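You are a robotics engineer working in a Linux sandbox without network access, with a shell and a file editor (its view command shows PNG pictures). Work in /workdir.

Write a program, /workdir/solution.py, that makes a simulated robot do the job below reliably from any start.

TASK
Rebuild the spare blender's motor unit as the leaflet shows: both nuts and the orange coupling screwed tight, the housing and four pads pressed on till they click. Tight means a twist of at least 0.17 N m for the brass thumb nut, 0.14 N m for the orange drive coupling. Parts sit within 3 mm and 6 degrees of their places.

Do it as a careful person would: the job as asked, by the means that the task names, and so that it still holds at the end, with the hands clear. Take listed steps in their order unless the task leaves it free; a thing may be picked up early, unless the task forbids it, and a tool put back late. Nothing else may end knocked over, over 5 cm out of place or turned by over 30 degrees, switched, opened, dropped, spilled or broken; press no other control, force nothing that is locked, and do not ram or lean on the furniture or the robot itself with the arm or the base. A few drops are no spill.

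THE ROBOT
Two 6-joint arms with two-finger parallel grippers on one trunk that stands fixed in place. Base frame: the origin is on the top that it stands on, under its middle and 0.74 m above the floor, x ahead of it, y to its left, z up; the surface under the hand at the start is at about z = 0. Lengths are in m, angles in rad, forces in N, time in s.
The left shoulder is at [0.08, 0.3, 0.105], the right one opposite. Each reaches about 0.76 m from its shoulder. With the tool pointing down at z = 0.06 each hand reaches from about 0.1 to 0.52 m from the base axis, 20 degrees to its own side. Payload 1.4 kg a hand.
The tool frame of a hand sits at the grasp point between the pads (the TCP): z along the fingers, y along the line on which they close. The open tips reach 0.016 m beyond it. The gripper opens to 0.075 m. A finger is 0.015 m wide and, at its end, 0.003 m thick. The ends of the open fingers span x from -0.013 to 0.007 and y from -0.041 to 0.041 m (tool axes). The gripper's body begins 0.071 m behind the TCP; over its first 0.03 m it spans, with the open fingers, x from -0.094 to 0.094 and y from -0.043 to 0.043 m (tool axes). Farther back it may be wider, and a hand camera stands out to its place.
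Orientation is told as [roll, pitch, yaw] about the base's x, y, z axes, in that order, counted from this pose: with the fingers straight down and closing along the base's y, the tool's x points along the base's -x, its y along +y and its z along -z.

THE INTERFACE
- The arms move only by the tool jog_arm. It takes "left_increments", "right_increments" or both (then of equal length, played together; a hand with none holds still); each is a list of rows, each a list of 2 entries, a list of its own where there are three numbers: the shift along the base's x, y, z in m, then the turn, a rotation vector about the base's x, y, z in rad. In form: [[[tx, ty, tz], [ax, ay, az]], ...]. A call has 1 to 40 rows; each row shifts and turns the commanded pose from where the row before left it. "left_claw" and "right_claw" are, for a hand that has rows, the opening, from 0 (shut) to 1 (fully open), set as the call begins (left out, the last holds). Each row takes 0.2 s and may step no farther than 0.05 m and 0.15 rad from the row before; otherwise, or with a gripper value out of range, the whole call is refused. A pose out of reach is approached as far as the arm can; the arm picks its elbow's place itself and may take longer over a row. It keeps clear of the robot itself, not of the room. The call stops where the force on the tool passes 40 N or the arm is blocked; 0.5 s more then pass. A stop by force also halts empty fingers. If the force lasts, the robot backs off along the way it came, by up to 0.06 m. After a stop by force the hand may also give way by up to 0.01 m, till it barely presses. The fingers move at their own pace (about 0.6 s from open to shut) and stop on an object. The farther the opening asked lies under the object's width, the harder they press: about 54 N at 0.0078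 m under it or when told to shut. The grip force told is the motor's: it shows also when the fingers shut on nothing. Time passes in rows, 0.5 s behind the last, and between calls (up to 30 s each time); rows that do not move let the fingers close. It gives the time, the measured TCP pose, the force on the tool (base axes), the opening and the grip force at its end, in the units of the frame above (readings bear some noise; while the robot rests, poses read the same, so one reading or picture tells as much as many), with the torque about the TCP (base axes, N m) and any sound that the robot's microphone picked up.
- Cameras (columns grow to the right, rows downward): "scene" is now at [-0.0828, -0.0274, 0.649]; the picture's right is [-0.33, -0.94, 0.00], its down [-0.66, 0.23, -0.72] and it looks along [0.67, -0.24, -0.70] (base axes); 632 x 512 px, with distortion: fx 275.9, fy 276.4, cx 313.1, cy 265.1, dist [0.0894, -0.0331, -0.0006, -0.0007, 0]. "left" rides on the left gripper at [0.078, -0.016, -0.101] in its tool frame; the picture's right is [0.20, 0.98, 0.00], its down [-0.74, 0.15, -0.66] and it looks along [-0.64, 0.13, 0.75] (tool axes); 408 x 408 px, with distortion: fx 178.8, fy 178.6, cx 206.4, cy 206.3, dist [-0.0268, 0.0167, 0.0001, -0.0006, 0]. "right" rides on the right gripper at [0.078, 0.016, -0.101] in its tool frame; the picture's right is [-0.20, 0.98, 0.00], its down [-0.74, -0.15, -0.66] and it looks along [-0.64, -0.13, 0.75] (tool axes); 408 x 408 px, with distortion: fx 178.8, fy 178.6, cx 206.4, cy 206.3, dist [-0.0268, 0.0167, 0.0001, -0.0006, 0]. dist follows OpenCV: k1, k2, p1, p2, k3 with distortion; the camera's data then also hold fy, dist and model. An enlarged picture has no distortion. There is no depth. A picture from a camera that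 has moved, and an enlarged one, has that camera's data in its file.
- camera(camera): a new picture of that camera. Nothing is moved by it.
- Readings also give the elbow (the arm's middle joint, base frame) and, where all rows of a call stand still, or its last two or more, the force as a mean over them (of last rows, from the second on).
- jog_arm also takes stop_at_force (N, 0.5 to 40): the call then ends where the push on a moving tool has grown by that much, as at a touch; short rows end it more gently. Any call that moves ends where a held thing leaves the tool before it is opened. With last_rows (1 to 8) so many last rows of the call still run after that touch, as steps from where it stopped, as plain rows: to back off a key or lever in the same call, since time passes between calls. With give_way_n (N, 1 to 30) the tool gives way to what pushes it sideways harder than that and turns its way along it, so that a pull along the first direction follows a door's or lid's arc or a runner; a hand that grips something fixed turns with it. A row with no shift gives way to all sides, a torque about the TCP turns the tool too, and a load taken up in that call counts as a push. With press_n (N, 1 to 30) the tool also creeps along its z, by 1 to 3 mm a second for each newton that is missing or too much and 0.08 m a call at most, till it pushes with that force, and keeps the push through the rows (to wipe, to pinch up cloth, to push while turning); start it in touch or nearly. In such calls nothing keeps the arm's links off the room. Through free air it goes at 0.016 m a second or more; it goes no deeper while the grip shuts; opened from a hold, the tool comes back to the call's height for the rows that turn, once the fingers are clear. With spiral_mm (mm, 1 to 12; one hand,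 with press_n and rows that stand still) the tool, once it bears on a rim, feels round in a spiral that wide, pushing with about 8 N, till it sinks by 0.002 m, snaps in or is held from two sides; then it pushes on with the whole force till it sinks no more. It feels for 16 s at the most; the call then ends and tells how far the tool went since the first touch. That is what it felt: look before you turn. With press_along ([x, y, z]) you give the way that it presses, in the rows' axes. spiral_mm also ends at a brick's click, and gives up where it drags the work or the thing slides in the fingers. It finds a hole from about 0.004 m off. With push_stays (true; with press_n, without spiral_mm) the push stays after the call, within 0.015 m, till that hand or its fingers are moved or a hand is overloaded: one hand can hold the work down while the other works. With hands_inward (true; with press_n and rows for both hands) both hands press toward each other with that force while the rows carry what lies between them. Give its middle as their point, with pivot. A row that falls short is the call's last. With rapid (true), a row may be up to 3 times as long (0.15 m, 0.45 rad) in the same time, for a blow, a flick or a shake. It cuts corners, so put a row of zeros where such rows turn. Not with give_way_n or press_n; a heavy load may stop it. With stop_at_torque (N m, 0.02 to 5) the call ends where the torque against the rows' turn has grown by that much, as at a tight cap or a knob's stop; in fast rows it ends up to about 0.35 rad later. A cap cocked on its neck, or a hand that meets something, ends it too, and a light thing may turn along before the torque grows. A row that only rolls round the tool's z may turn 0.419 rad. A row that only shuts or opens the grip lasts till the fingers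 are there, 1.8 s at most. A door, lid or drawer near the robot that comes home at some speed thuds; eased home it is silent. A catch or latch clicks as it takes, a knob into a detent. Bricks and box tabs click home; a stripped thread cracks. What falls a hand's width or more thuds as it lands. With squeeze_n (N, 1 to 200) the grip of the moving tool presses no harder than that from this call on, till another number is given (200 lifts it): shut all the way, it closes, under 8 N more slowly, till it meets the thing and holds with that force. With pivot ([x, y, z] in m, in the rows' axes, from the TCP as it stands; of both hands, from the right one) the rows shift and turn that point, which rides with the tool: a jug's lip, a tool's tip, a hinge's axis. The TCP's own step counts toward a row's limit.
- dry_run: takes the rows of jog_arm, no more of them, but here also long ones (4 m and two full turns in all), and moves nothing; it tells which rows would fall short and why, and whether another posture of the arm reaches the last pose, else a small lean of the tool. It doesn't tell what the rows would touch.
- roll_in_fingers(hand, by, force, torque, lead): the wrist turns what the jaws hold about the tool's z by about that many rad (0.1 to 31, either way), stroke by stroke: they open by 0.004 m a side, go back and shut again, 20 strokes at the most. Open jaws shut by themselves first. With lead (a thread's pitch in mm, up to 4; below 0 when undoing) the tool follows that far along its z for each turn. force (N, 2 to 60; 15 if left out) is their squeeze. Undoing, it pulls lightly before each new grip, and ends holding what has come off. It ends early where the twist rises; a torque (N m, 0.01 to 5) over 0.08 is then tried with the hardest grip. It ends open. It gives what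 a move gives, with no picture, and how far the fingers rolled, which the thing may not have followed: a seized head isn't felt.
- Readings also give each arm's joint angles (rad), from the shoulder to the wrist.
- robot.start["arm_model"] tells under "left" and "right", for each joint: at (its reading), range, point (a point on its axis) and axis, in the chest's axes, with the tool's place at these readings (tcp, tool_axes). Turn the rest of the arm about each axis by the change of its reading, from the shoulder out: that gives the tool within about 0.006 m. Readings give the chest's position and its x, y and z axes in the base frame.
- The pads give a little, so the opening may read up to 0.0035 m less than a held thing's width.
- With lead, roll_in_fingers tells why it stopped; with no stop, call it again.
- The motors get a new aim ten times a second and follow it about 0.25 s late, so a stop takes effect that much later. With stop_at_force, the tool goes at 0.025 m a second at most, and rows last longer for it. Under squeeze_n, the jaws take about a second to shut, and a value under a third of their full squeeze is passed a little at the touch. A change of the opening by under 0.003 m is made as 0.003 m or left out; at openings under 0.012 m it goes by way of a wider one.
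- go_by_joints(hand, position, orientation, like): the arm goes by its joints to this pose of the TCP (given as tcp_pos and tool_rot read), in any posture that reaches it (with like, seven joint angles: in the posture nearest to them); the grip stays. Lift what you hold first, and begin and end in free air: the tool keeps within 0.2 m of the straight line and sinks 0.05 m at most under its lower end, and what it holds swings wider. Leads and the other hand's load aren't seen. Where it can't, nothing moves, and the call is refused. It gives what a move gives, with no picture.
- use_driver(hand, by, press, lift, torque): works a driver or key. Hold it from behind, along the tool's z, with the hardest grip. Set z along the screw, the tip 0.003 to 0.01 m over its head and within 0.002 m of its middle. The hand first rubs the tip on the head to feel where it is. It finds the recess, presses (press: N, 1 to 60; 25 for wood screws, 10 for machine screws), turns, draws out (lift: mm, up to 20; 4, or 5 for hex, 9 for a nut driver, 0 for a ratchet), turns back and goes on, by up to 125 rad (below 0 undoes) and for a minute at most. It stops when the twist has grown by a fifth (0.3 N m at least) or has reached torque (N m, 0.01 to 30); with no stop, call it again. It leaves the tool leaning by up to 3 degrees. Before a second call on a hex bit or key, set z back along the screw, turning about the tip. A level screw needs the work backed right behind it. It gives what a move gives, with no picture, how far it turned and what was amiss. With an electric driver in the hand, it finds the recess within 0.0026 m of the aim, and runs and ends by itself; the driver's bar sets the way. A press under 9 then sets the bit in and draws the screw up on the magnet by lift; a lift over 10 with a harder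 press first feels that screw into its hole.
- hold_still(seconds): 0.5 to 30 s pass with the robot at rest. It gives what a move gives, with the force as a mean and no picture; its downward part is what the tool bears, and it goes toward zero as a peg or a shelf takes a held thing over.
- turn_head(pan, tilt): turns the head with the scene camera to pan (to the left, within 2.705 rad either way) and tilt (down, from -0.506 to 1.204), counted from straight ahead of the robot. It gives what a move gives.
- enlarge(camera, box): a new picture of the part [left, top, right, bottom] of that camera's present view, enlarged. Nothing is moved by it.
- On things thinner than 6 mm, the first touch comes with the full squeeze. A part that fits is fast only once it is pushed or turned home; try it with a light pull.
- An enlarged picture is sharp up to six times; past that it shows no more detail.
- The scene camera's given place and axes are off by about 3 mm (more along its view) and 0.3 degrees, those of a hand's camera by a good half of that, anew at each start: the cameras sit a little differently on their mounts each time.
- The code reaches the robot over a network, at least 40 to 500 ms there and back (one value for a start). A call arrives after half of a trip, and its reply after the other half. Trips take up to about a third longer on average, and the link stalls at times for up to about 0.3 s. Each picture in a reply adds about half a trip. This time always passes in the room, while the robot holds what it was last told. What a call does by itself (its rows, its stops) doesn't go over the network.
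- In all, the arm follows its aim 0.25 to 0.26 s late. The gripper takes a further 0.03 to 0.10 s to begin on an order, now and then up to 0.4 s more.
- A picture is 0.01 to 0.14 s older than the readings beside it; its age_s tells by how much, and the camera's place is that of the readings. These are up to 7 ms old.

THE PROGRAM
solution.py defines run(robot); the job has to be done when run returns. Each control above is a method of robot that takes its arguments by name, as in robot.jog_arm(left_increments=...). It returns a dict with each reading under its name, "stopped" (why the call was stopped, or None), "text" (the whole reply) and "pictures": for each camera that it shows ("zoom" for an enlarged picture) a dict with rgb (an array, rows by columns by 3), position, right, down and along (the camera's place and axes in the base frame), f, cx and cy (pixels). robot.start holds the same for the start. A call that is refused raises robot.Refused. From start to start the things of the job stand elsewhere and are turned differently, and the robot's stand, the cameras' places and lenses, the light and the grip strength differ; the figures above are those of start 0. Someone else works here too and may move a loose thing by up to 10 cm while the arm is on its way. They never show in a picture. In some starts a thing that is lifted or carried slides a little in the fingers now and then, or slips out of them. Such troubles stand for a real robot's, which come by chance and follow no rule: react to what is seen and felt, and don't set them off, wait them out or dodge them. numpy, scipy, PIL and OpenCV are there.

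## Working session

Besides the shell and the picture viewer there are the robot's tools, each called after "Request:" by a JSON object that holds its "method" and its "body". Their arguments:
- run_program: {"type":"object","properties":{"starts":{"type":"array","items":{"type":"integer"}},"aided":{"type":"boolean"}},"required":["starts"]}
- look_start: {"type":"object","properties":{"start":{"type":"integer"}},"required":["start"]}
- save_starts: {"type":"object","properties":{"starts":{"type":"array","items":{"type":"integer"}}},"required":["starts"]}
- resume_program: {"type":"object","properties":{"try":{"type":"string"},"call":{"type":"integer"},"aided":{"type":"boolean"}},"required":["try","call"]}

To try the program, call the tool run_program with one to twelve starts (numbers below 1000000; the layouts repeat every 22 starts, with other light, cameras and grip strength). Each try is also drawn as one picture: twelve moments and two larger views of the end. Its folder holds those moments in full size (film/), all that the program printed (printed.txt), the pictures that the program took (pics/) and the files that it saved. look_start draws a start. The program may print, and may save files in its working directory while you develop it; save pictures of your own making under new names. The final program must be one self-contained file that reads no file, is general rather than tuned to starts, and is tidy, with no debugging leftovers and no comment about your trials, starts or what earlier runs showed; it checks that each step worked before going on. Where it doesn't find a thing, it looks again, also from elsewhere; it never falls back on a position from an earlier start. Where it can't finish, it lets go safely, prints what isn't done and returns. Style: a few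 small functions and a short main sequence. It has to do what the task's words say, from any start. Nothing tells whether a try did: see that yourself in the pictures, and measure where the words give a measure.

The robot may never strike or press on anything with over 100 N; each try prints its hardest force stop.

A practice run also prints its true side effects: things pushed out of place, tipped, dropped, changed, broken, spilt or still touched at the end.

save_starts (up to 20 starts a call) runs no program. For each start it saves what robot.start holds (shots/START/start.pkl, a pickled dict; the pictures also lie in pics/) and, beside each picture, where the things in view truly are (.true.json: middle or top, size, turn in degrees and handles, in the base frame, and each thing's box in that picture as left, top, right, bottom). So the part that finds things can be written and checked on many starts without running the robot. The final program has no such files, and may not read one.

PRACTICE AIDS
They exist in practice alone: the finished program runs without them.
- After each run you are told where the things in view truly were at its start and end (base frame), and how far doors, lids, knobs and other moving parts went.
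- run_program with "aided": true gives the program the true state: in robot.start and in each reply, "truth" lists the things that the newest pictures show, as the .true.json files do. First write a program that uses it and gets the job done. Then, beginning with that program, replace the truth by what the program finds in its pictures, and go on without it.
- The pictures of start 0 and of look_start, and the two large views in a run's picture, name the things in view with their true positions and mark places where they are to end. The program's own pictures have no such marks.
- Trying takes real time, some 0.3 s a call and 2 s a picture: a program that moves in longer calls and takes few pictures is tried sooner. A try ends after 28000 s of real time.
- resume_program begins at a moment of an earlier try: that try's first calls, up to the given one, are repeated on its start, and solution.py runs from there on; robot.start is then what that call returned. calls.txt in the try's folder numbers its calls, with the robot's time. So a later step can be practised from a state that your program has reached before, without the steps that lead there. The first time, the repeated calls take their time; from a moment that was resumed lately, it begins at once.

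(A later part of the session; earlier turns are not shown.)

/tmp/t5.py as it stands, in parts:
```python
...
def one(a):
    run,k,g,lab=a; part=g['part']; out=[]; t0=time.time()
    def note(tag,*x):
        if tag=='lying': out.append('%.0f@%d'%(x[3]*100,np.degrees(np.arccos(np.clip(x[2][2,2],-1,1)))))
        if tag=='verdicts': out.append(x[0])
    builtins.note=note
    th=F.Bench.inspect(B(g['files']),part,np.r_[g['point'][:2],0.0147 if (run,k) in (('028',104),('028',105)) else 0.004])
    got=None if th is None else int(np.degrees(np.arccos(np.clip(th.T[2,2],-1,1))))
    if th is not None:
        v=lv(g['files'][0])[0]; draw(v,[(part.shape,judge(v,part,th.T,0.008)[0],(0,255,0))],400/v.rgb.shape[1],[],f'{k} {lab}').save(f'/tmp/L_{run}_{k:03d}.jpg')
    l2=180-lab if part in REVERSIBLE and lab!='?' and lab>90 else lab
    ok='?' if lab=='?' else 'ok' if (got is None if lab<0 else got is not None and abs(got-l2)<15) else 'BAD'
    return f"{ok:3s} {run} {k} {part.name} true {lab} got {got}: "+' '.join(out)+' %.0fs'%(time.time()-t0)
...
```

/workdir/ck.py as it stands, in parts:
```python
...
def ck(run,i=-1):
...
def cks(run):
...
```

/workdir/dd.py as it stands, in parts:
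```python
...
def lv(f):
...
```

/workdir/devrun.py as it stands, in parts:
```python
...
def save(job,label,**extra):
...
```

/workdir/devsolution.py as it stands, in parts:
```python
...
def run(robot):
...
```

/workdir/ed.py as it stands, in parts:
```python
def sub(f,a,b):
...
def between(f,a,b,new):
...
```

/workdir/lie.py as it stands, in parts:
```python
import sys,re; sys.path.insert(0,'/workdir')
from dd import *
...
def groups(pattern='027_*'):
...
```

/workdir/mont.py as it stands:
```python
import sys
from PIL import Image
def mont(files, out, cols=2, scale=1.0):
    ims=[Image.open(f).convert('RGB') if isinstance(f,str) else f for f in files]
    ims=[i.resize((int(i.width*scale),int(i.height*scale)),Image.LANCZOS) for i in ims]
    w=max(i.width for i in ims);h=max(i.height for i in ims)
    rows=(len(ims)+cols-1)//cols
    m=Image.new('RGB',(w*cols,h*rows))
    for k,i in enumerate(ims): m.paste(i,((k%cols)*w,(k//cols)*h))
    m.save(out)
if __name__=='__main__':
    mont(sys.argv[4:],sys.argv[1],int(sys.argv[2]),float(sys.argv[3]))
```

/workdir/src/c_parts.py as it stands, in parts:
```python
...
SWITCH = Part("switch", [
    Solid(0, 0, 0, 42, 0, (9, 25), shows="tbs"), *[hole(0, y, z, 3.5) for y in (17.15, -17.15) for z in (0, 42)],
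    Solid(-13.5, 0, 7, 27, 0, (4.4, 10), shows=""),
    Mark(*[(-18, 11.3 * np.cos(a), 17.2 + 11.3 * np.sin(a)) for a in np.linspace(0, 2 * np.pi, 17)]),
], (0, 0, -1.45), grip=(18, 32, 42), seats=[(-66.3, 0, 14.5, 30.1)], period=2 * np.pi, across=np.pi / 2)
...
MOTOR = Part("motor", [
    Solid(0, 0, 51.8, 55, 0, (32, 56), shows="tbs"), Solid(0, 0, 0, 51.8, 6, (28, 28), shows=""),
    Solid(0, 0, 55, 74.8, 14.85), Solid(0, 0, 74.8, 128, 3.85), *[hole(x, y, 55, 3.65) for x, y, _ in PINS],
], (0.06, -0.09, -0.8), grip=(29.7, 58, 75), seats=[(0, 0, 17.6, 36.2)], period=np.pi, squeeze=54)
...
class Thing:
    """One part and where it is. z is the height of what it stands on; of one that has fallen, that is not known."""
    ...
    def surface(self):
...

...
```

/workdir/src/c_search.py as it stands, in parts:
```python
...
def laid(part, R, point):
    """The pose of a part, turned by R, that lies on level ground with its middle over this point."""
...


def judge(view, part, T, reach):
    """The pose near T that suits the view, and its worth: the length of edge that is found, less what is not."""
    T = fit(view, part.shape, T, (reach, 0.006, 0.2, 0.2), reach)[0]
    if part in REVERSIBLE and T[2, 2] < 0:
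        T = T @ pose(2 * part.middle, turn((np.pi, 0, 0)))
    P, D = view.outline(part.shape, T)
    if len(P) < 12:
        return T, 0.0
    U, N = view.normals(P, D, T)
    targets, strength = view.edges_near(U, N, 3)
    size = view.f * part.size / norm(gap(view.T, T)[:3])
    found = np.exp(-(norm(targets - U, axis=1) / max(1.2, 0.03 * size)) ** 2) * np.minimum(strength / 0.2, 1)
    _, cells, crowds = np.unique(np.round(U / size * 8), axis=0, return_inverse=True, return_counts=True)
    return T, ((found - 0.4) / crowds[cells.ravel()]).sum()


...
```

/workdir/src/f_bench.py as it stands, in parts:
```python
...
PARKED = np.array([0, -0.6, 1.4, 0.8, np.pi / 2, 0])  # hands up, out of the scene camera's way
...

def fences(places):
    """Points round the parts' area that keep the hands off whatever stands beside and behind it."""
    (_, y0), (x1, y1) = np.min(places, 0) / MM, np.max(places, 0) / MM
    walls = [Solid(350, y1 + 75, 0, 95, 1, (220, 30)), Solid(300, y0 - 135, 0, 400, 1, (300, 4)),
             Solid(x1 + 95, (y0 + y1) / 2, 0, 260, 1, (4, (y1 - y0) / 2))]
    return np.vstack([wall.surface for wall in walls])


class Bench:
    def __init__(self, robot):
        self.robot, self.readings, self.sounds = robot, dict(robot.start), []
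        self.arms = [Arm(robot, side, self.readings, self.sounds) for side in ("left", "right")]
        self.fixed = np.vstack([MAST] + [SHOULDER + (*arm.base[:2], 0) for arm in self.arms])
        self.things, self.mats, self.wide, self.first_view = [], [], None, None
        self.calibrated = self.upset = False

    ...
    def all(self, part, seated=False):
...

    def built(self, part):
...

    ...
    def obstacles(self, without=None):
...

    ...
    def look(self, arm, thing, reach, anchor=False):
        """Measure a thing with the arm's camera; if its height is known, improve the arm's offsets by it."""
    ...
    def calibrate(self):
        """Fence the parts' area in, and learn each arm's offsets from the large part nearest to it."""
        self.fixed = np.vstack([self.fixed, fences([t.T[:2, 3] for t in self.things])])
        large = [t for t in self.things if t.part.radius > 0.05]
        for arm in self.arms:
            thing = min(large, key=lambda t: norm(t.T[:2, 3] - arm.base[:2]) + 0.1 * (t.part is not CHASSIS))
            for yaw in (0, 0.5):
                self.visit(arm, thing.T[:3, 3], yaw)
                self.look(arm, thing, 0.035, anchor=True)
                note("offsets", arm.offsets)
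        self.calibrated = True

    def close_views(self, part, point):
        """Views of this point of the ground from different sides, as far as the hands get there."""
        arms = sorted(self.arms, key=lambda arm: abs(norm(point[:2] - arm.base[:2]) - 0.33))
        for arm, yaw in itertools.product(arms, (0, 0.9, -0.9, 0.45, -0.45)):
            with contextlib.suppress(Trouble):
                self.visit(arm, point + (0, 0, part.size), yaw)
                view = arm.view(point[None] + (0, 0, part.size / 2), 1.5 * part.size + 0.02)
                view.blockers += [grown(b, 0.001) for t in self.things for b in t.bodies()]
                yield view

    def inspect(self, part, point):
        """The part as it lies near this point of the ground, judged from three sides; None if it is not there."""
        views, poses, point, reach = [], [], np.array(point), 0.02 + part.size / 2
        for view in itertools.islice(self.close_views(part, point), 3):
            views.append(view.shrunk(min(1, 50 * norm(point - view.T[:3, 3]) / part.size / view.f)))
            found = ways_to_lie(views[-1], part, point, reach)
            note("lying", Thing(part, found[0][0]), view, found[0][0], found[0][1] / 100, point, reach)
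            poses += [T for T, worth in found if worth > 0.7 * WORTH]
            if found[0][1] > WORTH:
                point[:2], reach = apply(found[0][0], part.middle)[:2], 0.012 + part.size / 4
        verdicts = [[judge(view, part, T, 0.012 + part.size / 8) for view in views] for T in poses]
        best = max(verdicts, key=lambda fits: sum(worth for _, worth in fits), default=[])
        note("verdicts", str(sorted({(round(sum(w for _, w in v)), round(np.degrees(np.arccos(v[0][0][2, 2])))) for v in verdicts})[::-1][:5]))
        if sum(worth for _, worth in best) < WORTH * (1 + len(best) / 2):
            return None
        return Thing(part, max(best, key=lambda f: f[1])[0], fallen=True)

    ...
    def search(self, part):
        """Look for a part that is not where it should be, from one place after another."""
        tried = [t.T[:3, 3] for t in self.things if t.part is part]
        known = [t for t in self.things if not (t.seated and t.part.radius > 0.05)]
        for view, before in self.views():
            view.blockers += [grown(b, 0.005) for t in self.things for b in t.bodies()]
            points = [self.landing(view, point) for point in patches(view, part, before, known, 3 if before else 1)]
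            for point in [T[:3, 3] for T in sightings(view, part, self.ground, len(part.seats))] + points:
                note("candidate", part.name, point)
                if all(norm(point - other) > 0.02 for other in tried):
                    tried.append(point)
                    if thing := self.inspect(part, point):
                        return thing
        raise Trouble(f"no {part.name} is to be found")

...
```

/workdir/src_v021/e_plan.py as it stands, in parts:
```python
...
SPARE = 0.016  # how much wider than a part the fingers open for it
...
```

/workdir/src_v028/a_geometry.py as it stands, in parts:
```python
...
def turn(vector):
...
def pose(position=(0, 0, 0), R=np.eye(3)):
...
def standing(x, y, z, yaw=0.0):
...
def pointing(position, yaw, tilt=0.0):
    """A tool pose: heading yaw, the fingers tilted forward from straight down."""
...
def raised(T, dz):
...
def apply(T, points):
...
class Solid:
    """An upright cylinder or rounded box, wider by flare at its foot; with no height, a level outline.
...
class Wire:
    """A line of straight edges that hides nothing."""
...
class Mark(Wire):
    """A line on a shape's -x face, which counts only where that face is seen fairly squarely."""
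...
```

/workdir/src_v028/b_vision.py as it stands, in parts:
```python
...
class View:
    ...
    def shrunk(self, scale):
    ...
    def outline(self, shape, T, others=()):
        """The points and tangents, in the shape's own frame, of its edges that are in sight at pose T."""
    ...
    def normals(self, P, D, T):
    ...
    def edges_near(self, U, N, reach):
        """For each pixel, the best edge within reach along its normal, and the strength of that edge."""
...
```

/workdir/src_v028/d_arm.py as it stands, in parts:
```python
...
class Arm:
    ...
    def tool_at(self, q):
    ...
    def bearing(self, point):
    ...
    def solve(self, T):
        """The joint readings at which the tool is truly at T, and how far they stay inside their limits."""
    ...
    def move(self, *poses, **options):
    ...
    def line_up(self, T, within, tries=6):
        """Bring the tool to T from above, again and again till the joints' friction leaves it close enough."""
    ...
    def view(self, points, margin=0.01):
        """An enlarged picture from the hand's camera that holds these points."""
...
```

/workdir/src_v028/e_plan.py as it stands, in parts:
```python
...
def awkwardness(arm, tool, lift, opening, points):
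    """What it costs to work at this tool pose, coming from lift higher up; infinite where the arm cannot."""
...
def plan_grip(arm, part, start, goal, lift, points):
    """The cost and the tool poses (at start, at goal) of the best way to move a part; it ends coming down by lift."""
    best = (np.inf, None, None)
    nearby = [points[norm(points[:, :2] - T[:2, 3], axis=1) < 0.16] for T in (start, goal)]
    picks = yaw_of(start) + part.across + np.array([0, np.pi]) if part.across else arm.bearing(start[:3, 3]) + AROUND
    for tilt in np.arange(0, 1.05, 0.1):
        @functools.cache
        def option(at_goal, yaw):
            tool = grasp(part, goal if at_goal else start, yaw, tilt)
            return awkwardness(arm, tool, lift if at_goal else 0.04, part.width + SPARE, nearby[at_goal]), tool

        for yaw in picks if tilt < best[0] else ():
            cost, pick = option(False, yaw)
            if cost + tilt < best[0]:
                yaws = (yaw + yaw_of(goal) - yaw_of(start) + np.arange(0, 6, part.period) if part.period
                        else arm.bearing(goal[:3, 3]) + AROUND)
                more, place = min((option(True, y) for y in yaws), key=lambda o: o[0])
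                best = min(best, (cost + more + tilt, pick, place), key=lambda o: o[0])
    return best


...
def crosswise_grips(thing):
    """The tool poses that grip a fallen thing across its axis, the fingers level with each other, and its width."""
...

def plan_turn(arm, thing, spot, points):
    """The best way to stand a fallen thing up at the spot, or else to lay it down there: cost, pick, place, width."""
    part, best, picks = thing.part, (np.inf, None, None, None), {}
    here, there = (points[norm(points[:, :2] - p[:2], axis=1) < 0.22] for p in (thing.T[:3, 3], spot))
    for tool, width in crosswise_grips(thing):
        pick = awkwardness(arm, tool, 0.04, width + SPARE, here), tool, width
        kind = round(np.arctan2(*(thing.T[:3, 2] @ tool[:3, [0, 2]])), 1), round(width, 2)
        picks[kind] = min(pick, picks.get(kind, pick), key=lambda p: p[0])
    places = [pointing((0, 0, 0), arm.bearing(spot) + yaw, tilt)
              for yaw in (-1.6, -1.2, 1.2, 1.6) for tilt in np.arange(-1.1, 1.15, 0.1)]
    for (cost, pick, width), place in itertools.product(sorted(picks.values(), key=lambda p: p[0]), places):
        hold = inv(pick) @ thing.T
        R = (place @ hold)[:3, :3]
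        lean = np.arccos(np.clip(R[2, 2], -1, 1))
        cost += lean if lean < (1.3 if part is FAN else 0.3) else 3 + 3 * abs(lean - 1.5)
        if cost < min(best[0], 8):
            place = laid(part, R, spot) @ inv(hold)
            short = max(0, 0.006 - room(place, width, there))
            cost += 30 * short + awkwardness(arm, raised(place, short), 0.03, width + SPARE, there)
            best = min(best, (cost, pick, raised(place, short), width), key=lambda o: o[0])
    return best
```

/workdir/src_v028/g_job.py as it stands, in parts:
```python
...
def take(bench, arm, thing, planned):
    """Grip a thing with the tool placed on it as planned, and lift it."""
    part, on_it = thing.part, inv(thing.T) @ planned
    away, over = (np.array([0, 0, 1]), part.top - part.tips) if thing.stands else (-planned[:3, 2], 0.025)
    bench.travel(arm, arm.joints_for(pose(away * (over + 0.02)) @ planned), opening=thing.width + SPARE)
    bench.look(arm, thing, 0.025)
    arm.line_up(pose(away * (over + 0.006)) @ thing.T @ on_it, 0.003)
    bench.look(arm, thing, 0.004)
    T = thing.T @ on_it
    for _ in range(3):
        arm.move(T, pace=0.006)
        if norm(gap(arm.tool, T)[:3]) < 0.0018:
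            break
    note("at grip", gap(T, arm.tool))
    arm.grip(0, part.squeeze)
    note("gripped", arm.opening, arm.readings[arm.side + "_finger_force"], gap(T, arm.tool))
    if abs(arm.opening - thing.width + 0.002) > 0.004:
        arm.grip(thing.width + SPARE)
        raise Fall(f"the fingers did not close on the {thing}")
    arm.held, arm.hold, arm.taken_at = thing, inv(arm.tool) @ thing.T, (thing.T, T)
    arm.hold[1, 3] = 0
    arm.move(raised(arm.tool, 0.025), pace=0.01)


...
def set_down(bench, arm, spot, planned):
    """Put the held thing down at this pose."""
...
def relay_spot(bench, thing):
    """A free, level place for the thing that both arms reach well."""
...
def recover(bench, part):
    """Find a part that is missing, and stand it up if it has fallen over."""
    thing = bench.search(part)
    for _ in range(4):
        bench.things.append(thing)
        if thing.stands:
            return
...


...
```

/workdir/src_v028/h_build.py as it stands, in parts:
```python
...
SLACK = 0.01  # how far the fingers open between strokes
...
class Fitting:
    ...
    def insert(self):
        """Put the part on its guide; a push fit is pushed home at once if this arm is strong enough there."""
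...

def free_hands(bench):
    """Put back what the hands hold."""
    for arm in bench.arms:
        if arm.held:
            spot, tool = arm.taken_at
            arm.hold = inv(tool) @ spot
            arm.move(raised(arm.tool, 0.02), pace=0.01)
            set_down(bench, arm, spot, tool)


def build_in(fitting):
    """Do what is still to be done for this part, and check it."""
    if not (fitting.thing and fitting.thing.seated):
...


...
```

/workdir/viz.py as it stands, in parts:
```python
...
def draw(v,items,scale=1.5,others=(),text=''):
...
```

View /tmp/a.png

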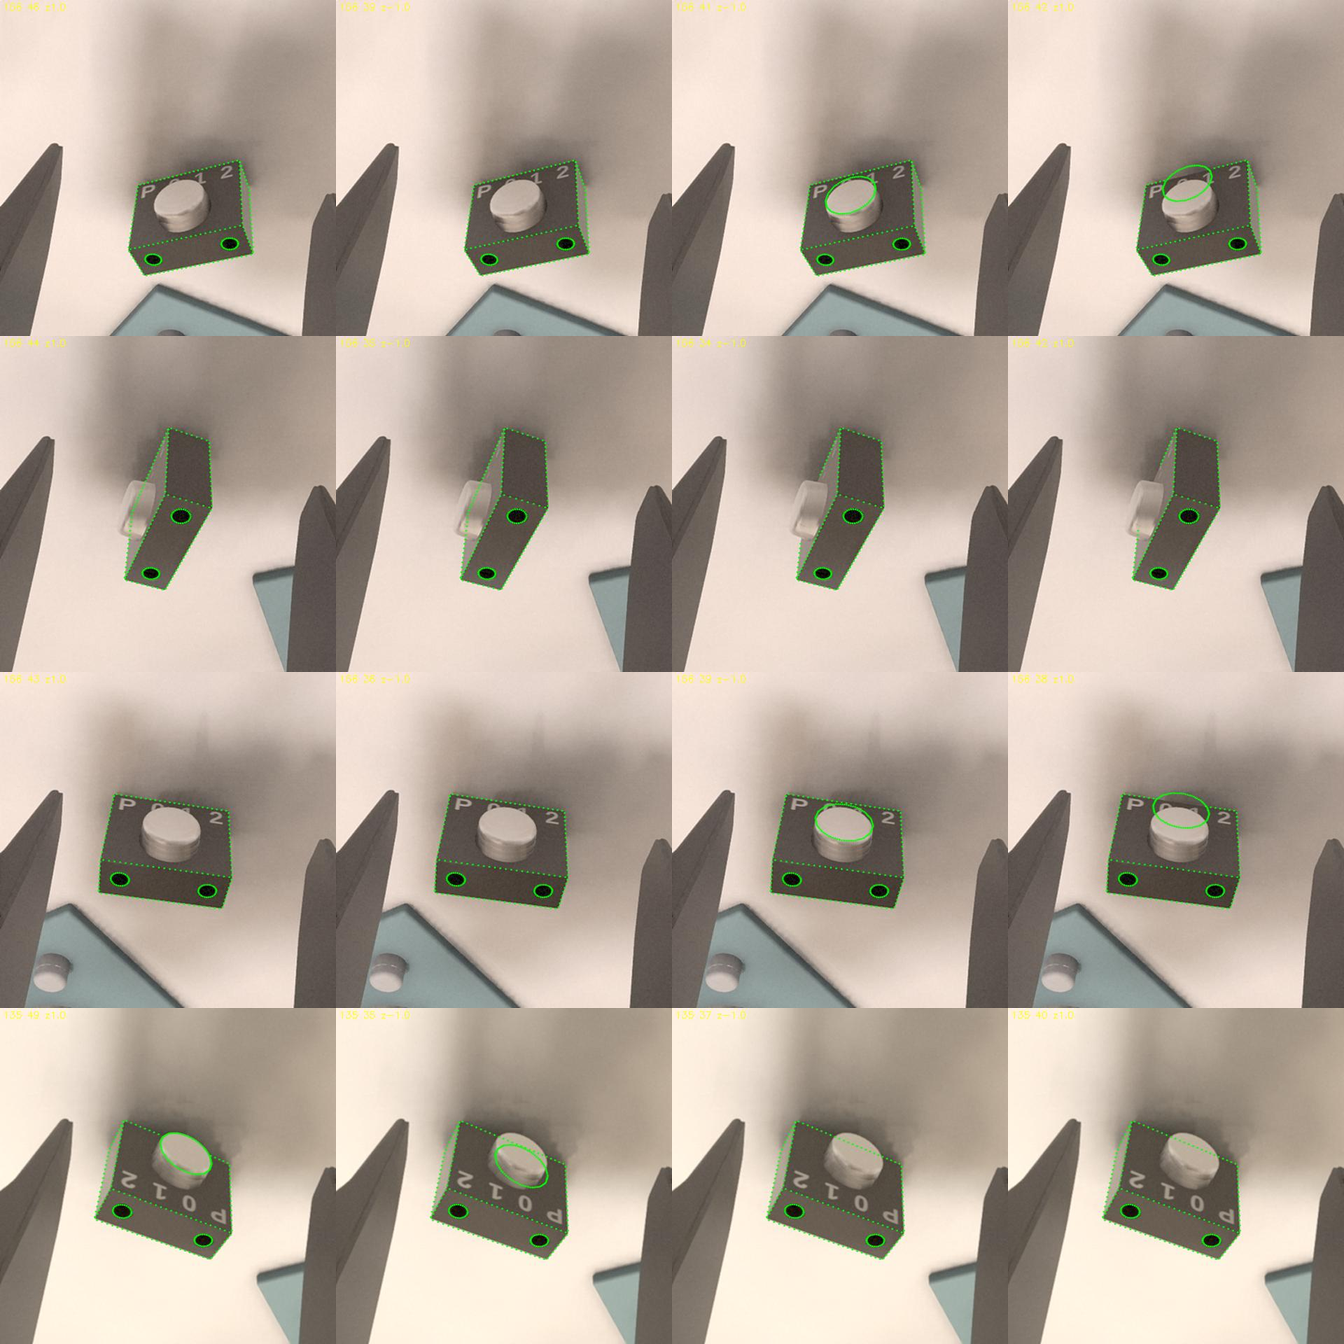

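```bash
cd /workdir && python - <<'E'
from ed import *
sub('c_search.py','''    size = view.f * part.size / norm(gap(view.T, T)[:3])
''','''    size = view.f * part.size / norm(apply(T, part.middle) - view.T[:3, 3])
''')
E
cat > /tmp/t7.py <<'E'
import sys; sys.path.insert(0,'/workdir')
from lie import *
G=groups('028_*'); V=[]
for k,R,idx in ((156,turn((0,np.pi,0)),(0,2)),(135,np.eye(3),(1,))):
  for i in idx:
    v,d=lv(G[k]['files'][i]); T=d['fit']@pose(SWITCH.middle-R@SWITCH.middle,R)
    T=fit(v,SWITCH.shape[:-2],T,(0.003,0.006,0.2,0.2),0.003)[0]; V.append((v,T))
res=[]
for x in np.arange(-21,-15,0.5):
  for z in np.arange(14,20,0.5):
    for r in (10.3,10.7,11,11.3):
      m=Wire(*[(x,r*np.cos(a),z+r*np.sin(a)) for a in np.linspace(0,2*np.pi,17)]); s=[]
      P,D=(np.vstack(c) for c in zip(*m.lines))
      for v,T in V:
        U,N=v.normals(P,D,T); t,st=v.edges_near(U,N,4); s.append((np.exp(-(norm(t-U,axis=1)/2)**2)*np.minimum(st/0.3,1)).mean())
      res.append((round(sum(s),2),x,z,r,np.round(s,2)))
for r in sorted(res,key=lambda r:-r[0])[:8]: print(r)
import subprocess
F=[]
v,d=lv(G[109]['files'][0]); T=lv(G[107]['files'][2])[1]['fit']
for n,f in enumerate(G[107]['files']+G[109]['files']):
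    v,d=lv(f); TT=fit(v,MOTOR.shape,T,(0.01,0.01,0.1,0.1),0.01)[0]
    sh=[MOTOR.shape[0],Solid(0,0,15,40,0,(29,29),shows='tbs'),Solid(0,0,0,6,20,shows='bs'),Solid(0,0,6,51.8,23.5,shows=''),*MOTOR.shape[2:]]
    p=f'/tmp/S_{n}.jpg'; draw(v,[(sh,TT,(0,255,0))],1,[],'').save(p); F.append(p)
subprocess.run(['python','mont.py','/tmp/a.png','3','0.7',*F])
E
OMP_NUM_THREADS=1 python /tmp/t7.py
```

```text
(np.float64(2.48), np.float64(-17.0), np.float64(16.0), 11.3, array([0.87, 0.82, 0.79]))
(np.float64(2.41), np.float64(-17.0), np.float64(15.5), 11.3, array([0.83, 0.79, 0.78]))
(np.float64(2.39), np.float64(-17.5), np.float64(15.5), 11.3, array([0.9 , 0.83, 0.66]))
(np.float64(2.3), np.float64(-17.5), np.float64(16.0), 11.3, array([0.78, 0.72, 0.79]))
(np.float64(2.24), np.float64(-17.5), np.float64(15.0), 11.3, array([0.89, 0.83, 0.52]))
(np.float64(2.22), np.float64(-17.0), np.float64(16.5), 11.3, array([0.78, 0.76, 0.68]))
(np.float64(2.13), np.float64(-18.0), np.float64(14.5), 11.3, array([0.88, 0.85, 0.4 ]))
(np.float64(2.08), np.float64(-17.5), np.float64(15.5), 11, array([0.76, 0.68, 0.64]))
```

View /tmp/a.png

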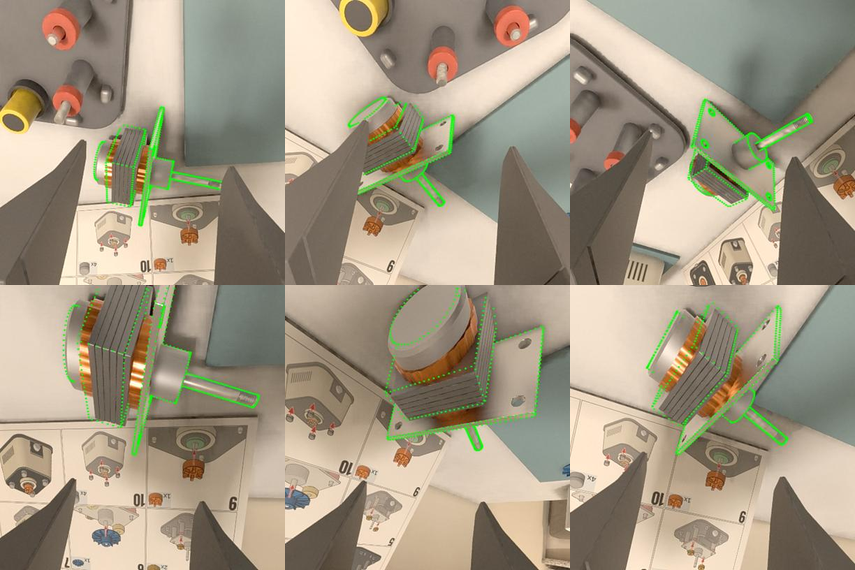

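```bash
cd /workdir && python - <<'E'
from ed import *
sub('c_parts.py','''    Solid(-13.5, 0, 7, 27, 0, (4.4, 10), shows=""),
    Mark(*[(-18, 11.3 * np.cos(a), 17.2 + 11.3 * np.sin(a)) for a in np.linspace(0, 2 * np.pi, 17)]),''','''    Solid(-13, 0, 6, 26, 0, (4, 10), shows=""),
    Mark(*[(-17.2, 11.3 * np.cos(a), 15.9 + 11.3 * np.sin(a)) for a in np.linspace(0, 2 * np.pi, 17)]),''')
sub('f_bench.py','''view.shrunk(min(1, 50 * norm(point - view.T[:3, 3]) / part.size / view.f))''','''view.shrunk(min(1, 350 * norm(point - view.T[:3, 3]) / part.size ** 0.5 / view.f))''')
E
sed -i "s/run,k,g,lab=a; part=g\['part'\]/run,k,g,lab=a; part=kind(g['part'].name)/" /tmp/t5.py
(OMP_NUM_THREADS=1 python /tmp/t5.py > /tmp/t5.out 2>&1 &) ; grep -n "turn \|leans\|TROUBLE\|RECOVERED\|FELL" runs/028_start235/log.txt | cut -c1-150 | head -60; grep -n "turn \|leans\|TROUBLE\|RECOVERED\|FELL" runs/028_start241/log.txt | cut -c1-150 | head -50
```

```text
46: 114.8 TROUBLE dropped
52: 144.4 FELL block [[0.146, 0.132, 0.014], [0.0, 0.027], -37.0, 90]
63: 215.6 turn switch left 0.616 0.05038 [160. -20.   0.]
64: 215.6 leans [89. 40. 34. 15.]
81: 350.8 RECOVERED switch [167.  -25.7   4.1]
228: 645.5 TROUBLE dropped
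234: 670.8 FELL nut [[0.305, 0.476, 0.015], [0.008, 0.022], -89.0, 0]
235: 670.8 FELL nut [[0.443, 0.406, 0.015], [0.008, 0.022], -122.0, 180]
246: 706.7 RECOVERED nut [307.1 474.7   9.8]
248: 717.1 FELL nut [[0.305, 0.476, 0.015], [0.008, 0.022], -89.0, 0]
249: 717.1 FELL nut [[0.443, 0.406, 0.015], [0.008, 0.022], -122.0, 180]
261: 757.9 turn nut left 4.604 0.02313 [140. -40.   0.]
262: 757.9 leans [178.  46.  29. 107.]
278: 822.7 turn nut left 3.317 0.02256 [140. -40.   0.]
279: 822.7 leans [90. 17. 23. 85.]
295: 876.6 turn nut left 3.33 0.02248 [140. -40.   0.]
296: 876.6 leans [90. 17. 23. 85.]
312: 934.2 turn nut left 3.335 0.02253 [140. -40.   0.]
313: 934.2 leans [90. 17. 23. 85.]
329: 992.1 TROUBLE the nut does not stay upright
335:1028.8 FELL nut [[0.308, 0.477, 0.015], [0.008, 0.022], -89.0, 0]
336:1028.8 FELL nut [[0.131, -0.039, 0.011], [-0.004, 0.026], -98.0, 90]
347:1061.0 turn nut left 3.33 0.02249 [140. -40.   0.]
348:1061.0 leans [90. 17. 23. 85.]
364:1119.8 turn nut left 3.286 0.02247 [140. -40.   0.]
365:1119.8 leans [91. 17. 23. 86.]
381:1176.7 turn nut left 3.333 0.02248 [140. -40.   0.]
382:1176.7 leans [90. 17. 23. 85.]
398:1236.1 turn nut left 3.333 0.0225 [140. -40.   0.]
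399:1236.1 leans [90. 17. 23. 85.]
415:1290.1 TROUBLE the nut does not stay upright
421:1314.6 FELL nut [[0.308, 0.477, 0.015], [0.008, 0.022], -89.0, 0]
422:1314.6 FELL nut [[0.131, -0.038, 0.011], [-0.004, 0.026], -99.0, 90]
433:1339.2 turn nut left 3.324 0.02257 [140. -40.   0.]
434:1339.2 leans [91. 17. 23. 85.]
450:1387.5 turn nut left 3.33 0.02257 [140. -40.   0.]
451:1387.5 leans [90. 17. 23. 85.]
459:1410.9 TROUBLE the nut slipped out of the fingers
466:1416.7 TROUBLE the nut is not where it was
472:1437.0 FELL nut [[0.308, 0.477, 0.015], [0.008, 0.022], -89.0, 0]
473:1437.0 FELL nut [[0.154, -0.043, 0.007], [0.0, 0.014], -7.0, 0]
484:1466.0 RECOVERED nut [161.6 -45.1   4.6]
659:1772.9 TROUBLE the ring is not where it was
665:1788.4 FELL ring [[0.319, -0.22, 0.014], [0.008, 0.02], -89.0, 0]
676:1816.0 RECOVERED ring [ 326.4 -216.9    9.7]
759:1964.7 TROUBLE dropped
765:1978.7 FELL coupling [[0.335, -0.182, 0.024], [0.002, 0.045], -83.0, 85]
776:2006.1 turn coupling right 1.958 0.03148 [140. -40.   0.]
777:2006.1 leans [84. 11. 57. 15.]
794:2065.9 RECOVERED coupling [150.3 -44.9  -0.3]
859:2147.1 TROUBLE the coupling does not go on
1080:2455.7 TROUBLE the pad did not click
1102:2501.3 TROUBLE the pad did not click
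1119:2533.2 TROUBLE the pad did not click
1136:2566.8 TROUBLE the pad did not click
1182:2655.7 TROUBLE the pad did not click
1199:2688.1 TROUBLE the pad did not click
1216:2720.5 TROUBLE the pad did not click
1233:2751.5 TROUBLE the pad did not click
1279:2835.9 TROUBLE the pad did not click
25:  79.1 TROUBLE dropped
31: 109.1 FELL capacitor [[0.316, 0.263, 0.029], [0.008, 0.05], 161.0, 0]
42: 143.2 RECOVERED capacitor [317.2 266.7   5.8]
66: 194.6 FELL block [[0.26, 0.304, 0.022], [0.0, 0.044], -105.0, 119]
77: 277.5 turn switch left 4.386 0.05136 [160. -20.   0.]
78: 277.5 leans [119.   6.  34.  90.]
94: 391.9 turn switch right 0.7705 0.05035 [160. -20.   0.]
95: 391.9 leans [89. 23. 52. 15.]
113: 523.1 RECOVERED switch [180.7 -36.1   0.5]
121: 566.3 TROUBLE the fingers did not close on the switch
127: 600.2 FELL block [[0.168, -0.025, 0.014], [0.0, 0.027], 49.0, 90]
138: 676.4 turn switch left 1.197 0.05012 [160. -40.   0.]
139: 676.4 leans [90. 34. 40. 15.]
155: 795.2 RECOVERED switch [169.4 -41.1   0.2]
163: 838.8 TROUBLE the fingers did not close on the switch
169: 868.6 FELL block [[0.171, -0.037, 0.014], [-0.008, 0.036], 109.0, 119]
180: 945.1 turn switch right 0.3048 0.05005 [160. -40.   0.]
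181: 945.1 leans [61. 17. 46.  2.]
199:1079.4 RECOVERED switch [179.2 -48.8  -0.4]
207:1124.1 TROUBLE the fingers did not close on the switch
213:1154.3 FELL block [[0.178, -0.044, 0.014], [-0.008, 0.036], 68.0, 119]
224:1214.4 turn switch right 0.4834 0.05018 [160. -40.   0.]
225:1214.4 leans [61. 11. 46.  3.]
243:1312.8 RECOVERED switch [159.4 -44.6   0.4]
251:1343.8 TROUBLE the fingers did not close on the switch
263:1364.7 TROUBLE dropped
269:1388.3 FELL mount [[0.217, 0.442, 0.013], [0.008, 0.018], -89.0, 0]
270:1388.3 FELL mount [[0.218, 0.382, 0.013], [0.008, 0.018], -89.0, 0]
271:1388.3 FELL mount [[0.219, 0.322, 0.013], [0.008, 0.018], -89.0, 0]
272:1388.3 FELL mount [[0.402, 0.206, 0.008], [-0.003, 0.02], -23.0, 90]
283:1414.5 turn mount left 3.57 0.01741 [160. -40.   0.]
284:1414.5 leans [87.  6.  6. 87.]
300:1475.5 turn mount right 0.4426 0.01741 [160. -40.   0.]
301:1475.5 leans [88. 40. 34. 13.]
319:1542.5 turn mount right 0.6028 0.01751 [160. -40.   0.]
320:1542.5 leans [86. 40. 34. 12.]
324:1558.9 TROUBLE the mount is not where it was
330:1583.4 FELL mount [[0.217, 0.442, 0.013], [0.008, 0.018], -89.0, 0]
331:1583.4 FELL mount [[0.218, 0.382, 0.013], [0.008, 0.018], -89.0, 0]
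332:1583.4 FELL mount [[0.22, 0.322, 0.013], [0.008, 0.018], -89.0, 0]
333:1583.4 FELL mount [[0.162, -0.024, 0.008], [-0.003, 0.02], -152.0, 90]
344:1609.1 turn mount right 0.6143 0.0175 [160. -40.   0.]
345:1609.1 leans [87. 40. 34. 12.]
349:1625.3 TROUBLE the mount is not where it was
355:1648.9 FELL mount [[0.217, 0.442, 0.013], [0.008, 0.018], -89.0, 0]
356:1648.9 FELL mount [[0.218, 0.382, 0.013], [0.008, 0.018], -89.0, 0]
357:1648.9 FELL mount [[0.22, 0.322, 0.013], [0.008, 0.018], -89.0, 0]
358:1648.9 FELL mount [[0.162, -0.024, 0.008], [-0.003, 0.02], -152.0, 90]
369:1676.0 turn mount right 0.6133 0.01762 [160. -40.   0.]
370:1676.0 leans [86. 40. 34. 12.]
```

```bash
cd /workdir && cat > /tmp/t8.py <<'E'
import sys,time; sys.path.insert(0,'/workdir')
from ck import *
for run,i in (('028_start235',3),('028_start241',2)):
  b,label,n=list(cks(run))[i]; print(run,label,b.built(CHASSIS).T[:2,3]*1000)
  part=NUT
  th=Thing(part,standing(0.14,-0.04,0),fallen=True); spot=relay_spot(b,th)[:3,3]; print(spot*1000)
  for P in (spot,spot+(0.04,0,0),spot+(0.04,-0.04,0)):
    out=[]
    for yaw in np.arange(0,6.2,np.pi/6):
        R=turn((0,0,yaw))@turn((0,np.pi/2,0)); th=Thing(part,laid(part,R,P),fallen=True); points=b.obstacles(th)
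        out.append('/'.join('%.1f'%min(9.9,plan_turn(a,th,spot,points)[0]) for a in b.arms))
    print(np.round(P*1000),*out,flush=True)
E
OMP_NUM_THREADS=1 python /tmp/t8.py; cat /tmp/t5.out | cut -c1-170
```

```text
028_start235 fallen nut [320.   69.1]
[140. -40.   0.]
[140. -40.   0.] 3.4/0.9 3.4/1.7 1.7/2.1 1.2/2.1 1.2/1.7 3.3/3.4 3.4/3.3 3.4/0.6 3.4/0.5 3.3/0.5 3.3/0.8 3.3/0.7
[180. -40.   0.] 3.4/1.5 3.4/2.6 3.3/2.5 1.3/2.1 1.2/1.7 3.3/2.4 3.4/2.3 3.1/0.5 3.4/0.4 3.3/0.7 3.3/0.9 3.3/1.0
[180. -80.   0.] 3.4/1.2 3.4/1.9 3.4/2.0 1.2/1.7 1.2/0.9 3.3/1.8 3.4/1.5 3.4/0.5 3.4/0.8 3.3/0.7 3.3/0.9 3.4/1.4
028_start241 fallen switch [334.9  81.1]
[160. -40.   0.]
[160. -40.   0.] 1.4/0.6 1.5/1.2 1.4/1.5 1.0/1.5 1.0/0.7 3.3/2.9 3.4/2.9 1.3/0.5 3.4/0.4 3.3/0.5 3.3/0.6 3.3/0.7
[200. -40.   0.] 3.4/0.8 3.4/2.0 3.4/2.1 1.0/1.6 1.0/0.7 3.3/1.6 3.4/1.7 1.2/0.5 3.4/0.4 3.3/0.7 3.3/0.8 3.3/0.9
[200. -80.   0.] 3.4/0.7 1.4/1.2 1.7/1.2 1.3/1.1 1.0/0.6 3.3/1.2 1.4/0.8 1.6/0.5 3.4/0.5 3.3/0.7 3.3/1.2 3.4/1.4
ok  028 0 capacitor true 90 got 88: 30@85 42@88 32@88 [(102, 91), (100, 91), (84, 88), (84, 85), (71, 85)] 31s
ok  028 3 nut true 0 got 0: 28@3 29@3 34@0 [(88, 4), (87, 4), (86, 4)] 28s
ok  028 4 pad true -1 got None: 0@0 0@0 0@0 [] 8s
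ok  028 8 pad true -1 got None: 11@156 17@154 17@153 [(31, 157), (27, 24), (16, 157)] 40s
ok  028 9 pad true -1 got None: 4@36 11@108 1@62 [] 38s
ok  028 10 pad true -1 got None: 6@84 4@117 11@102 [] 42s
ok  028 11 pad true -1 got None: 7@93 0@0 9@118 [] 30s
```

```bash
cd /workdir && python - <<'E'
from ed import *
between('e_plan.py','def plan_turn(','        if cost < min(best[0], 8):','''def plan_turn(arm, thing, spot, points):
    """The best way to stand a fallen thing up at the spot, or else to lay it down there: cost, pick, place, width."""
    part, best, picks = thing.part, (np.inf, None, None, None), {}
    here, there = (points[norm(points[:, :2] - p[:2], axis=1) < 0.22] for p in (thing.T[:3, 3], spot))
    for tool, width in crosswise_grips(thing):
        pick = awkwardness(arm, tool, 0.04, width + SPARE, np.vstack([here, thing.surface()])), tool, width
        kind = round(np.arctan2(*(thing.T[:3, 2] @ tool[:3, [0, 2]])), 1), round(width, 2)
        picks[kind] = min(pick, picks.get(kind, pick), key=lambda p: p[0])
    places = [pointing((0, 0, 0), arm.bearing(spot) + yaw, tilt)
              for yaw in (-1.6, -1.2, -0.6, 0, 0.6, 1.2, 1.6) for tilt in np.arange(-1.1, 1.15, 0.1)]
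    for (cost, pick, width), place in itertools.product(sorted(picks.values(), key=lambda p: p[0]), places):
        hold = inv(pick) @ thing.T
        R = (place @ hold)[:3, :3]
        lean = np.arccos(np.clip(R[2, 2], -1, 1))
        if lean < (1.3 if part is FAN else 0.3):
            cost += lean
        else:  # the next grip needs its top toward an arm, and not toward the mast
            cost += 4 + 3 * abs(lean - 1.5) - abs(R[1, 2]) + max(0, -R[0, 2])
''')
sub('f_bench.py','''def fences(places):
    """Points round the parts' area that keep the hands off whatever stands beside and behind it."""
    (_, y0), (x1, y1) = np.min(places, 0) / MM, np.max(places, 0) / MM
    walls = [Solid(350, y1 + 75, 0, 95, 1, (220, 30)), Solid(300, y0 - 135, 0, 400, 1, (300, 4)),
             Solid(x1 + 95, (y0 + y1) / 2, 0, 260, 1, (4, (y1 - y0) / 2))]
''','''def fences(area):
    """Points round the parts' area that keep the hands off whatever stands beside and behind it."""
    (_, y0), (x1, y1) = area / MM
    walls = [Solid(350, y1 + 30, 0, 95, 1, (220, 30)), Solid(300, y0 - 5, 0, 400, 1, (300, 4)),
             Solid(x1 + 5, (y0 + y1) / 2, 0, 260, 1, (4, (y1 - y0) / 2))]
''')
sub('f_bench.py','''        self.things, self.mats, self.wide, self.first_view = [], [], None, None
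''','''        self.things, self.mats, self.area, self.wide, self.first_view = [], [], np.array(BENCH), None, None
''')
sub('f_bench.py','''        self.fixed = np.vstack([self.fixed, fences([t.T[:2, 3] for t in self.things])])
''','''        places = np.array([t.T[:2, 3] for t in self.things])
        self.area = np.array([places.min(0) - 0.13, places.max(0) + (0.09, 0.045)])
        self.fixed = np.vstack([self.fixed, fences(self.area)])
''')
sub('f_bench.py','''(0, 0.9, -0.9, 0.45, -0.45)):''','''(0, 0.9, -0.9, 0.45, -0.45, 1.4, -1.4)):''')
sub('f_bench.py','''                if all(norm(point - other) > 0.02 for other in tried):
''','''                within = (self.area[0] < point[:2]).all() and (point[:2] < self.area[1]).all()
                if within and all(norm(point - other) > 0.02 for other in tried):
''')
sub('g_job.py','''    bench.look(arm, thing, 0.025)
    arm.line_up(pose(away''','''    bench.look(arm, thing, 0.035 if thing.z is None else 0.025)
    arm.line_up(pose(away''')
sub('g_job.py','''    for _ in range(4):
        bench.things.append(thing)''','''    for _ in range(5):
        bench.things.append(thing)''')
between('h_build.py','def free_hands(bench):','def build_in(','''def free_hands(bench):
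    """Lift the hands straight off their work, and put back what they hold."""
    for arm in bench.arms:
        if arm.tool[2, 3] < 0.25 and arm.solve(raised(arm.tool, 0.03))[1] > 0:
            arm.move(raised(arm.tool, 0.03), pace=0.01, opening=None if arm.held else arm.opening + SLACK)
        if arm.held:
            spot, tool = arm.taken_at
            arm.hold = inv(tool) @ spot
            set_down(bench, arm, spot, tool)


''')
sub('../ck.py','''    return b
def cks''','''    if not hasattr(b,'area'): b.area=np.array([(0,-0.6),(0.55,0.5)])
    return b
def cks''')
E
OMP_NUM_THREADS=1 python - <<'E'
import sys; sys.path.insert(0,'/workdir')
from ck import *
b,label,n=list(cks('028_start235'))[0]
print(b.arms[0].tool_at(PARKED)[:3,3])
for r in ('028_start220','028_start222','028_start235'):
    b,label,n=list(cks(r))[0]; P=np.array([t.T[:2,3] for t in b.things]); print(P.min(0)*1000,P.max(0)*1000)
E
OMP_NUM_THREADS=1 timeout 500 python /tmp/t3.py 028_start235 3 "(0.25,-0.12,0.0)"
```

```text
[0.3 0.3 0.5]
[ 251.  -598.9] [471.2 223.9]
[ 243.8 -407.7] [456.3 438.5]
[ 203.7 -343.6] [412.7 478.5]
fallen nut
capacitor   90 r3.6>84  l1.0>15  r0.8>15  r0.5>9   r0.7>4   r0.9>15  r0.9>15  l3.6>84  1.8s
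capacitor  180 r4.2>99  r4.2>99  1.3s
switch      90 r6.6>84  l0.8>15  r0.9>15  r0.5>1   r0.7>4   r0.7>4   r5.3>95  l3.6>84  1.7s
switch     119 r6.8>96  r3.6>84  l3.6>84  r1.2>15  l3.2>15  r3.2>15  r5.8>119 l3.8>96  1.6s
switch     180 r4.8>111 l4.6>105 0.7s
mount       90 r3.4>84  l1.4>15  r1.6>15  r0.7>15  r0.7>15  r1.0>15  r1.4>15  l3.3>84  2.0s
motor       66 r0.7>2   l0.6>2   r0.6>2   l0.6>2   l0.6>2   r0.5>2   r0.6>2   r0.9>2   1.2s
motor      110   --    l3.7>6   r7.7>87  r3.6>1   l1.4>1   r6.3>12  r1.4>1     --    0.4s
nut         90 r3.4>84  l1.3>15  r1.6>15  r0.6>9   r0.7>15  r1.0>15  r1.3>15  l3.3>84  2.0s
nut         70 r3.4>87  r0.6>12  r0.5>12  r0.4>1   r0.5>1   r0.5>6   r0.6>6   l3.3>87  2.2s
nut        180 r4.2>99  r4.2>99  1.2s
fan        180 r4.8>105 r4.8>105 1.4s
fan        140 r5.8>99  l1.8>65  r1.8>71  r2.0>65  l3.3>48  r1.7>65  r1.7>65  l5.4>105 1.9s
washer      20 r0.3>2   r0.2>2   l0.3>2   l0.3>2   r0.3>2   r0.2>2   l0.3>2   l0.3>2   1.6s
ring        12 r3.0>11  r0.4>0   r0.3>0   l1.3>0   r2.5>0   r0.4>0   r0.3>0   l1.8>0   1.2s
coupling   180 r4.2>99  r4.2>99  1.3s
coupling    90 r3.4>84  l1.2>15  r1.6>15  r0.6>9   r0.7>15  r0.9>15  r0.9>15  l3.3>84  1.9s
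pad         90 r3.4>84  l1.4>15  r1.5>15  r0.6>15  r0.7>15  r1.1>15  r1.3>15  l3.3>84  1.9s
pad        180 r4.3>99  r4.3>99  1.3s
[ 0.1 -0.   0. ]
```

```bash
cd /workdir && python - <<'E'
from ed import *
sub('f_bench.py','''np.array([places.min(0) - 0.13, places.max(0) + (0.09, 0.045)])''','''np.array([(0, places[:, 1].min() - 0.13), places.max(0) + (0.09, 0.045)])''')
E
sleep 520; cut -c1-170 /tmp/t5.out | tail -n +8
```

```text
ok  028 17 pad true -1 got None: 14@88 1@92 -1@90 [(-15, 88)] 39s
ok  028 20 pad true -1 got None: 6@99 0@0 13@67 [(-4, 68)] 25s
ok  028 50 switch true 90 got 90: 51@90 34@91 52@90 [(135, 91), (134, 91), (77, 97), (71, 91), (66, 93)] 163s
?   028 51 switch true ? got 90: 43@90 44@90 41@90 [(124, 90), (111, 90), (102, 90), (98, 96), (98, 84)] 167s
ok  028 52 switch true 90 got 91: 43@91 45@91 37@92 [(125, 91), (106, 91), (106, 89), (99, 89), (81, 96)] 181s
ok  028 53 switch true 0 got 0: 36@0 49@0 39@179 [(124, 1), (123, 1), (113, 179), (110, 179), (110, 1)] 178s
ok  028 54 motor true 0 got 0: 25@3 19@0 38@0 [(100, 1), (97, 3), (85, 1), (84, 1), (75, 1)] 74s
?   028 55 coupling true ? got None: 10@144 0@0 0@0 [] 13s
ok  028 56 mount true 147 got 33: 27@33 32@33 29@33 [(89, 33), (83, 33), (77, 33), (10, 62), (4, 82)] 17s
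ok  028 58 mount true -1 got None: 3@48 9@84 7@41 [] 16s
ok  028 61 capacitor true 90 got 87: 25@87 26@86 28@87 [(79, 88), (78, 88), (64, 90), (63, 85), (59, 92)] 27s
ok  028 62 capacitor true 180 got 176: 27@176 24@178 24@179 [(76, 176), (74, 179), (58, 1), (57, 1)] 24s
ok  028 63 capacitor true 90 got 87: 21@91 31@87 21@88 [(73, 87), (72, 86), (71, 85), (69, 87), (68, 87)] 25s
ok  028 64 capacitor true 180 got 178: 28@178 25@178 27@179 [(78, 178), (76, 179), (76, 178), (60, 2), (59, 1)] 26s
ok  028 65 fan true 180 got 179: 26@178 22@178 27@179 [(81, 178), (76, 178), (73, 178), (62, 1), (60, 1)] 27s
ok  028 66 fan true 180 got 178: 28@178 21@0 26@178 [(77, 178), (76, 178), (75, 178), (66, 0), (65, 0)] 27s
ok  028 67 fan true -1 got None: 9@29 7@98 6@71 [] 26s
?   028 77 ring true ? got None: 0@0 0@0 0@0 [] 4s
ok  028 78 ring true -1 got None: 11@20 19@88 0@0 [(25, 37), (17, 88)] 10s
ok  028 80 ring true -1 got None: 8@71 6@19 13@55 [(-11, 47)] 18s
ok  028 82 ring true -1 got None: 10@81 10@66 7@58 [] 17s
ok  028 104 mount true 0 got 1: 34@0 12@1 35@1 [(80, 1), (79, 1)] 14s
?   028 105 mount true ? got 0: 34@1 11@2 34@0 [(70, 3), (68, 3)] 12s
BAD 028 107 motor true 83 got None: 19@5 16@63 14@114 [(41, 7), (38, 4), (37, 64), (34, 32), (32, 65)] 72s
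ok  028 109 motor true 83 got 86: 21@114 23@67 23@30 [(55, 86), (50, 30), (49, 88), (48, 67), (48, 64)] 76s
ok  028 110 motor true -1 got None: 17@4 19@117 13@31 [(39, 30), (32, 63), (32, 4), (31, 31), (29, 94)] 84s
BAD 028 112 motor true -1 got 63: 16@63 19@115 16@115 [(46, 64), (45, 113), (45, 28), (40, 125), (39, 91)] 90s
ok  028 117 nut true 90 got 89: 40@89 37@89 29@89 [(104, 90), (103, 90), (57, 89), (10, 117), (0, 21)] 30s
ok  028 118 nut true 0 got 0: 38@0 37@0 31@3 [(100, 0), (97, 1)] 29s
ok  028 119 nut true 180 got 178: 31@179 28@178 34@178 [(94, 179), (90, 179), (75, 3), (74, 3), (20, 91)] 39s
ok  028 121 fan true 180 got 177: 27@177 28@177 25@178 [(76, 177), (75, 177), (73, 177), (11, 96), (11, 72)] 34s
ok  028 122 fan true 180 got 178: 25@178 24@177 27@178 [(76, 179), (76, 178), (74, 179), (16, 96), (14, 86)] 38s
ok  028 132 pad true 90 got 86: 23@52 27@87 17@89 [(65, 85), (57, 85), (50, 94), (26, 94), (19, 15)] 34s
ok  028 133 pad true 0 got 3: 34@3 28@1 26@3 [(92, 4), (92, 3), (81, 3), (57, 179), (53, 178)] 30s
```

```bash
cd /workdir && pkill -f t5.py; cat > /tmp/t7.py <<'E'
import sys; sys.path.insert(0,'/workdir')
from lie import *
import subprocess
G=groups('028_*'); T=lv(G[107]['files'][2])[1]['fit']; V=[]
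for n,f in enumerate(G[107]['files']+G[109]['files']):
    v,d=lv(f); V.append([v,fit(v,MOTOR.shape,T,(0.01,0.01,0.1,0.1),0.01)[0]])
def shape(p): return [MOTOR.shape[0],Solid(0,0,p[0],p[1],0,(p[2],p[3]),shows='tbs'),Solid(0,0,p[5],p[6],p[4],shows='bs'),Solid(0,0,p[6],51.8,23,shows=''),*MOTOR.shape[2:]]
def score(p):
    s=0; sh=shape(p)
    for v,T in V:
        P,D=v.outline(sh,T); k=P[:,2]<0.05; P,D=P[k],D[k]
        U,N=v.normals(P,D,T); t,st=v.edges_near(U,N,4); s+=(np.exp(-(norm(t-U,axis=1)/2)**2)*np.minimum(st/0.5,1)).mean()
    return s
p=np.array([17,40,29,29,21.5,0,8.])
for it in range(3):
    for i in range(7):
        c=[p+np.eye(7)[i]*d for d in np.arange(-3,3.1,0.5)]; p=max(c,key=score)
    for x in V: x[1]=fit(x[0],shape(p),x[1],(0.01,0.01,0.1,0.1),0.003)[0]
    print(p,score(p))
F=[]
for n,(v,T) in enumerate(V):
    f=f'/tmp/S_{n}.jpg'; draw(v,[(shape(p),T,(0,255,0))],1,[],'').save(f); F.append(f)
subprocess.run(['python','mont.py','/tmp/a.png','3','1',*F])
E
OMP_NUM_THREADS=1 python /tmp/t7.py
```

```text
[20.  43.  27.5 28.  19.   1.5  5. ] 4.479063424611769
[19.5 43.  27.5 28.  22.   2.   2. ] 5.1223683438059915
[19.5 43.  27.5 28.  21.5  2.5 -1. ] 5.198790539398216
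```

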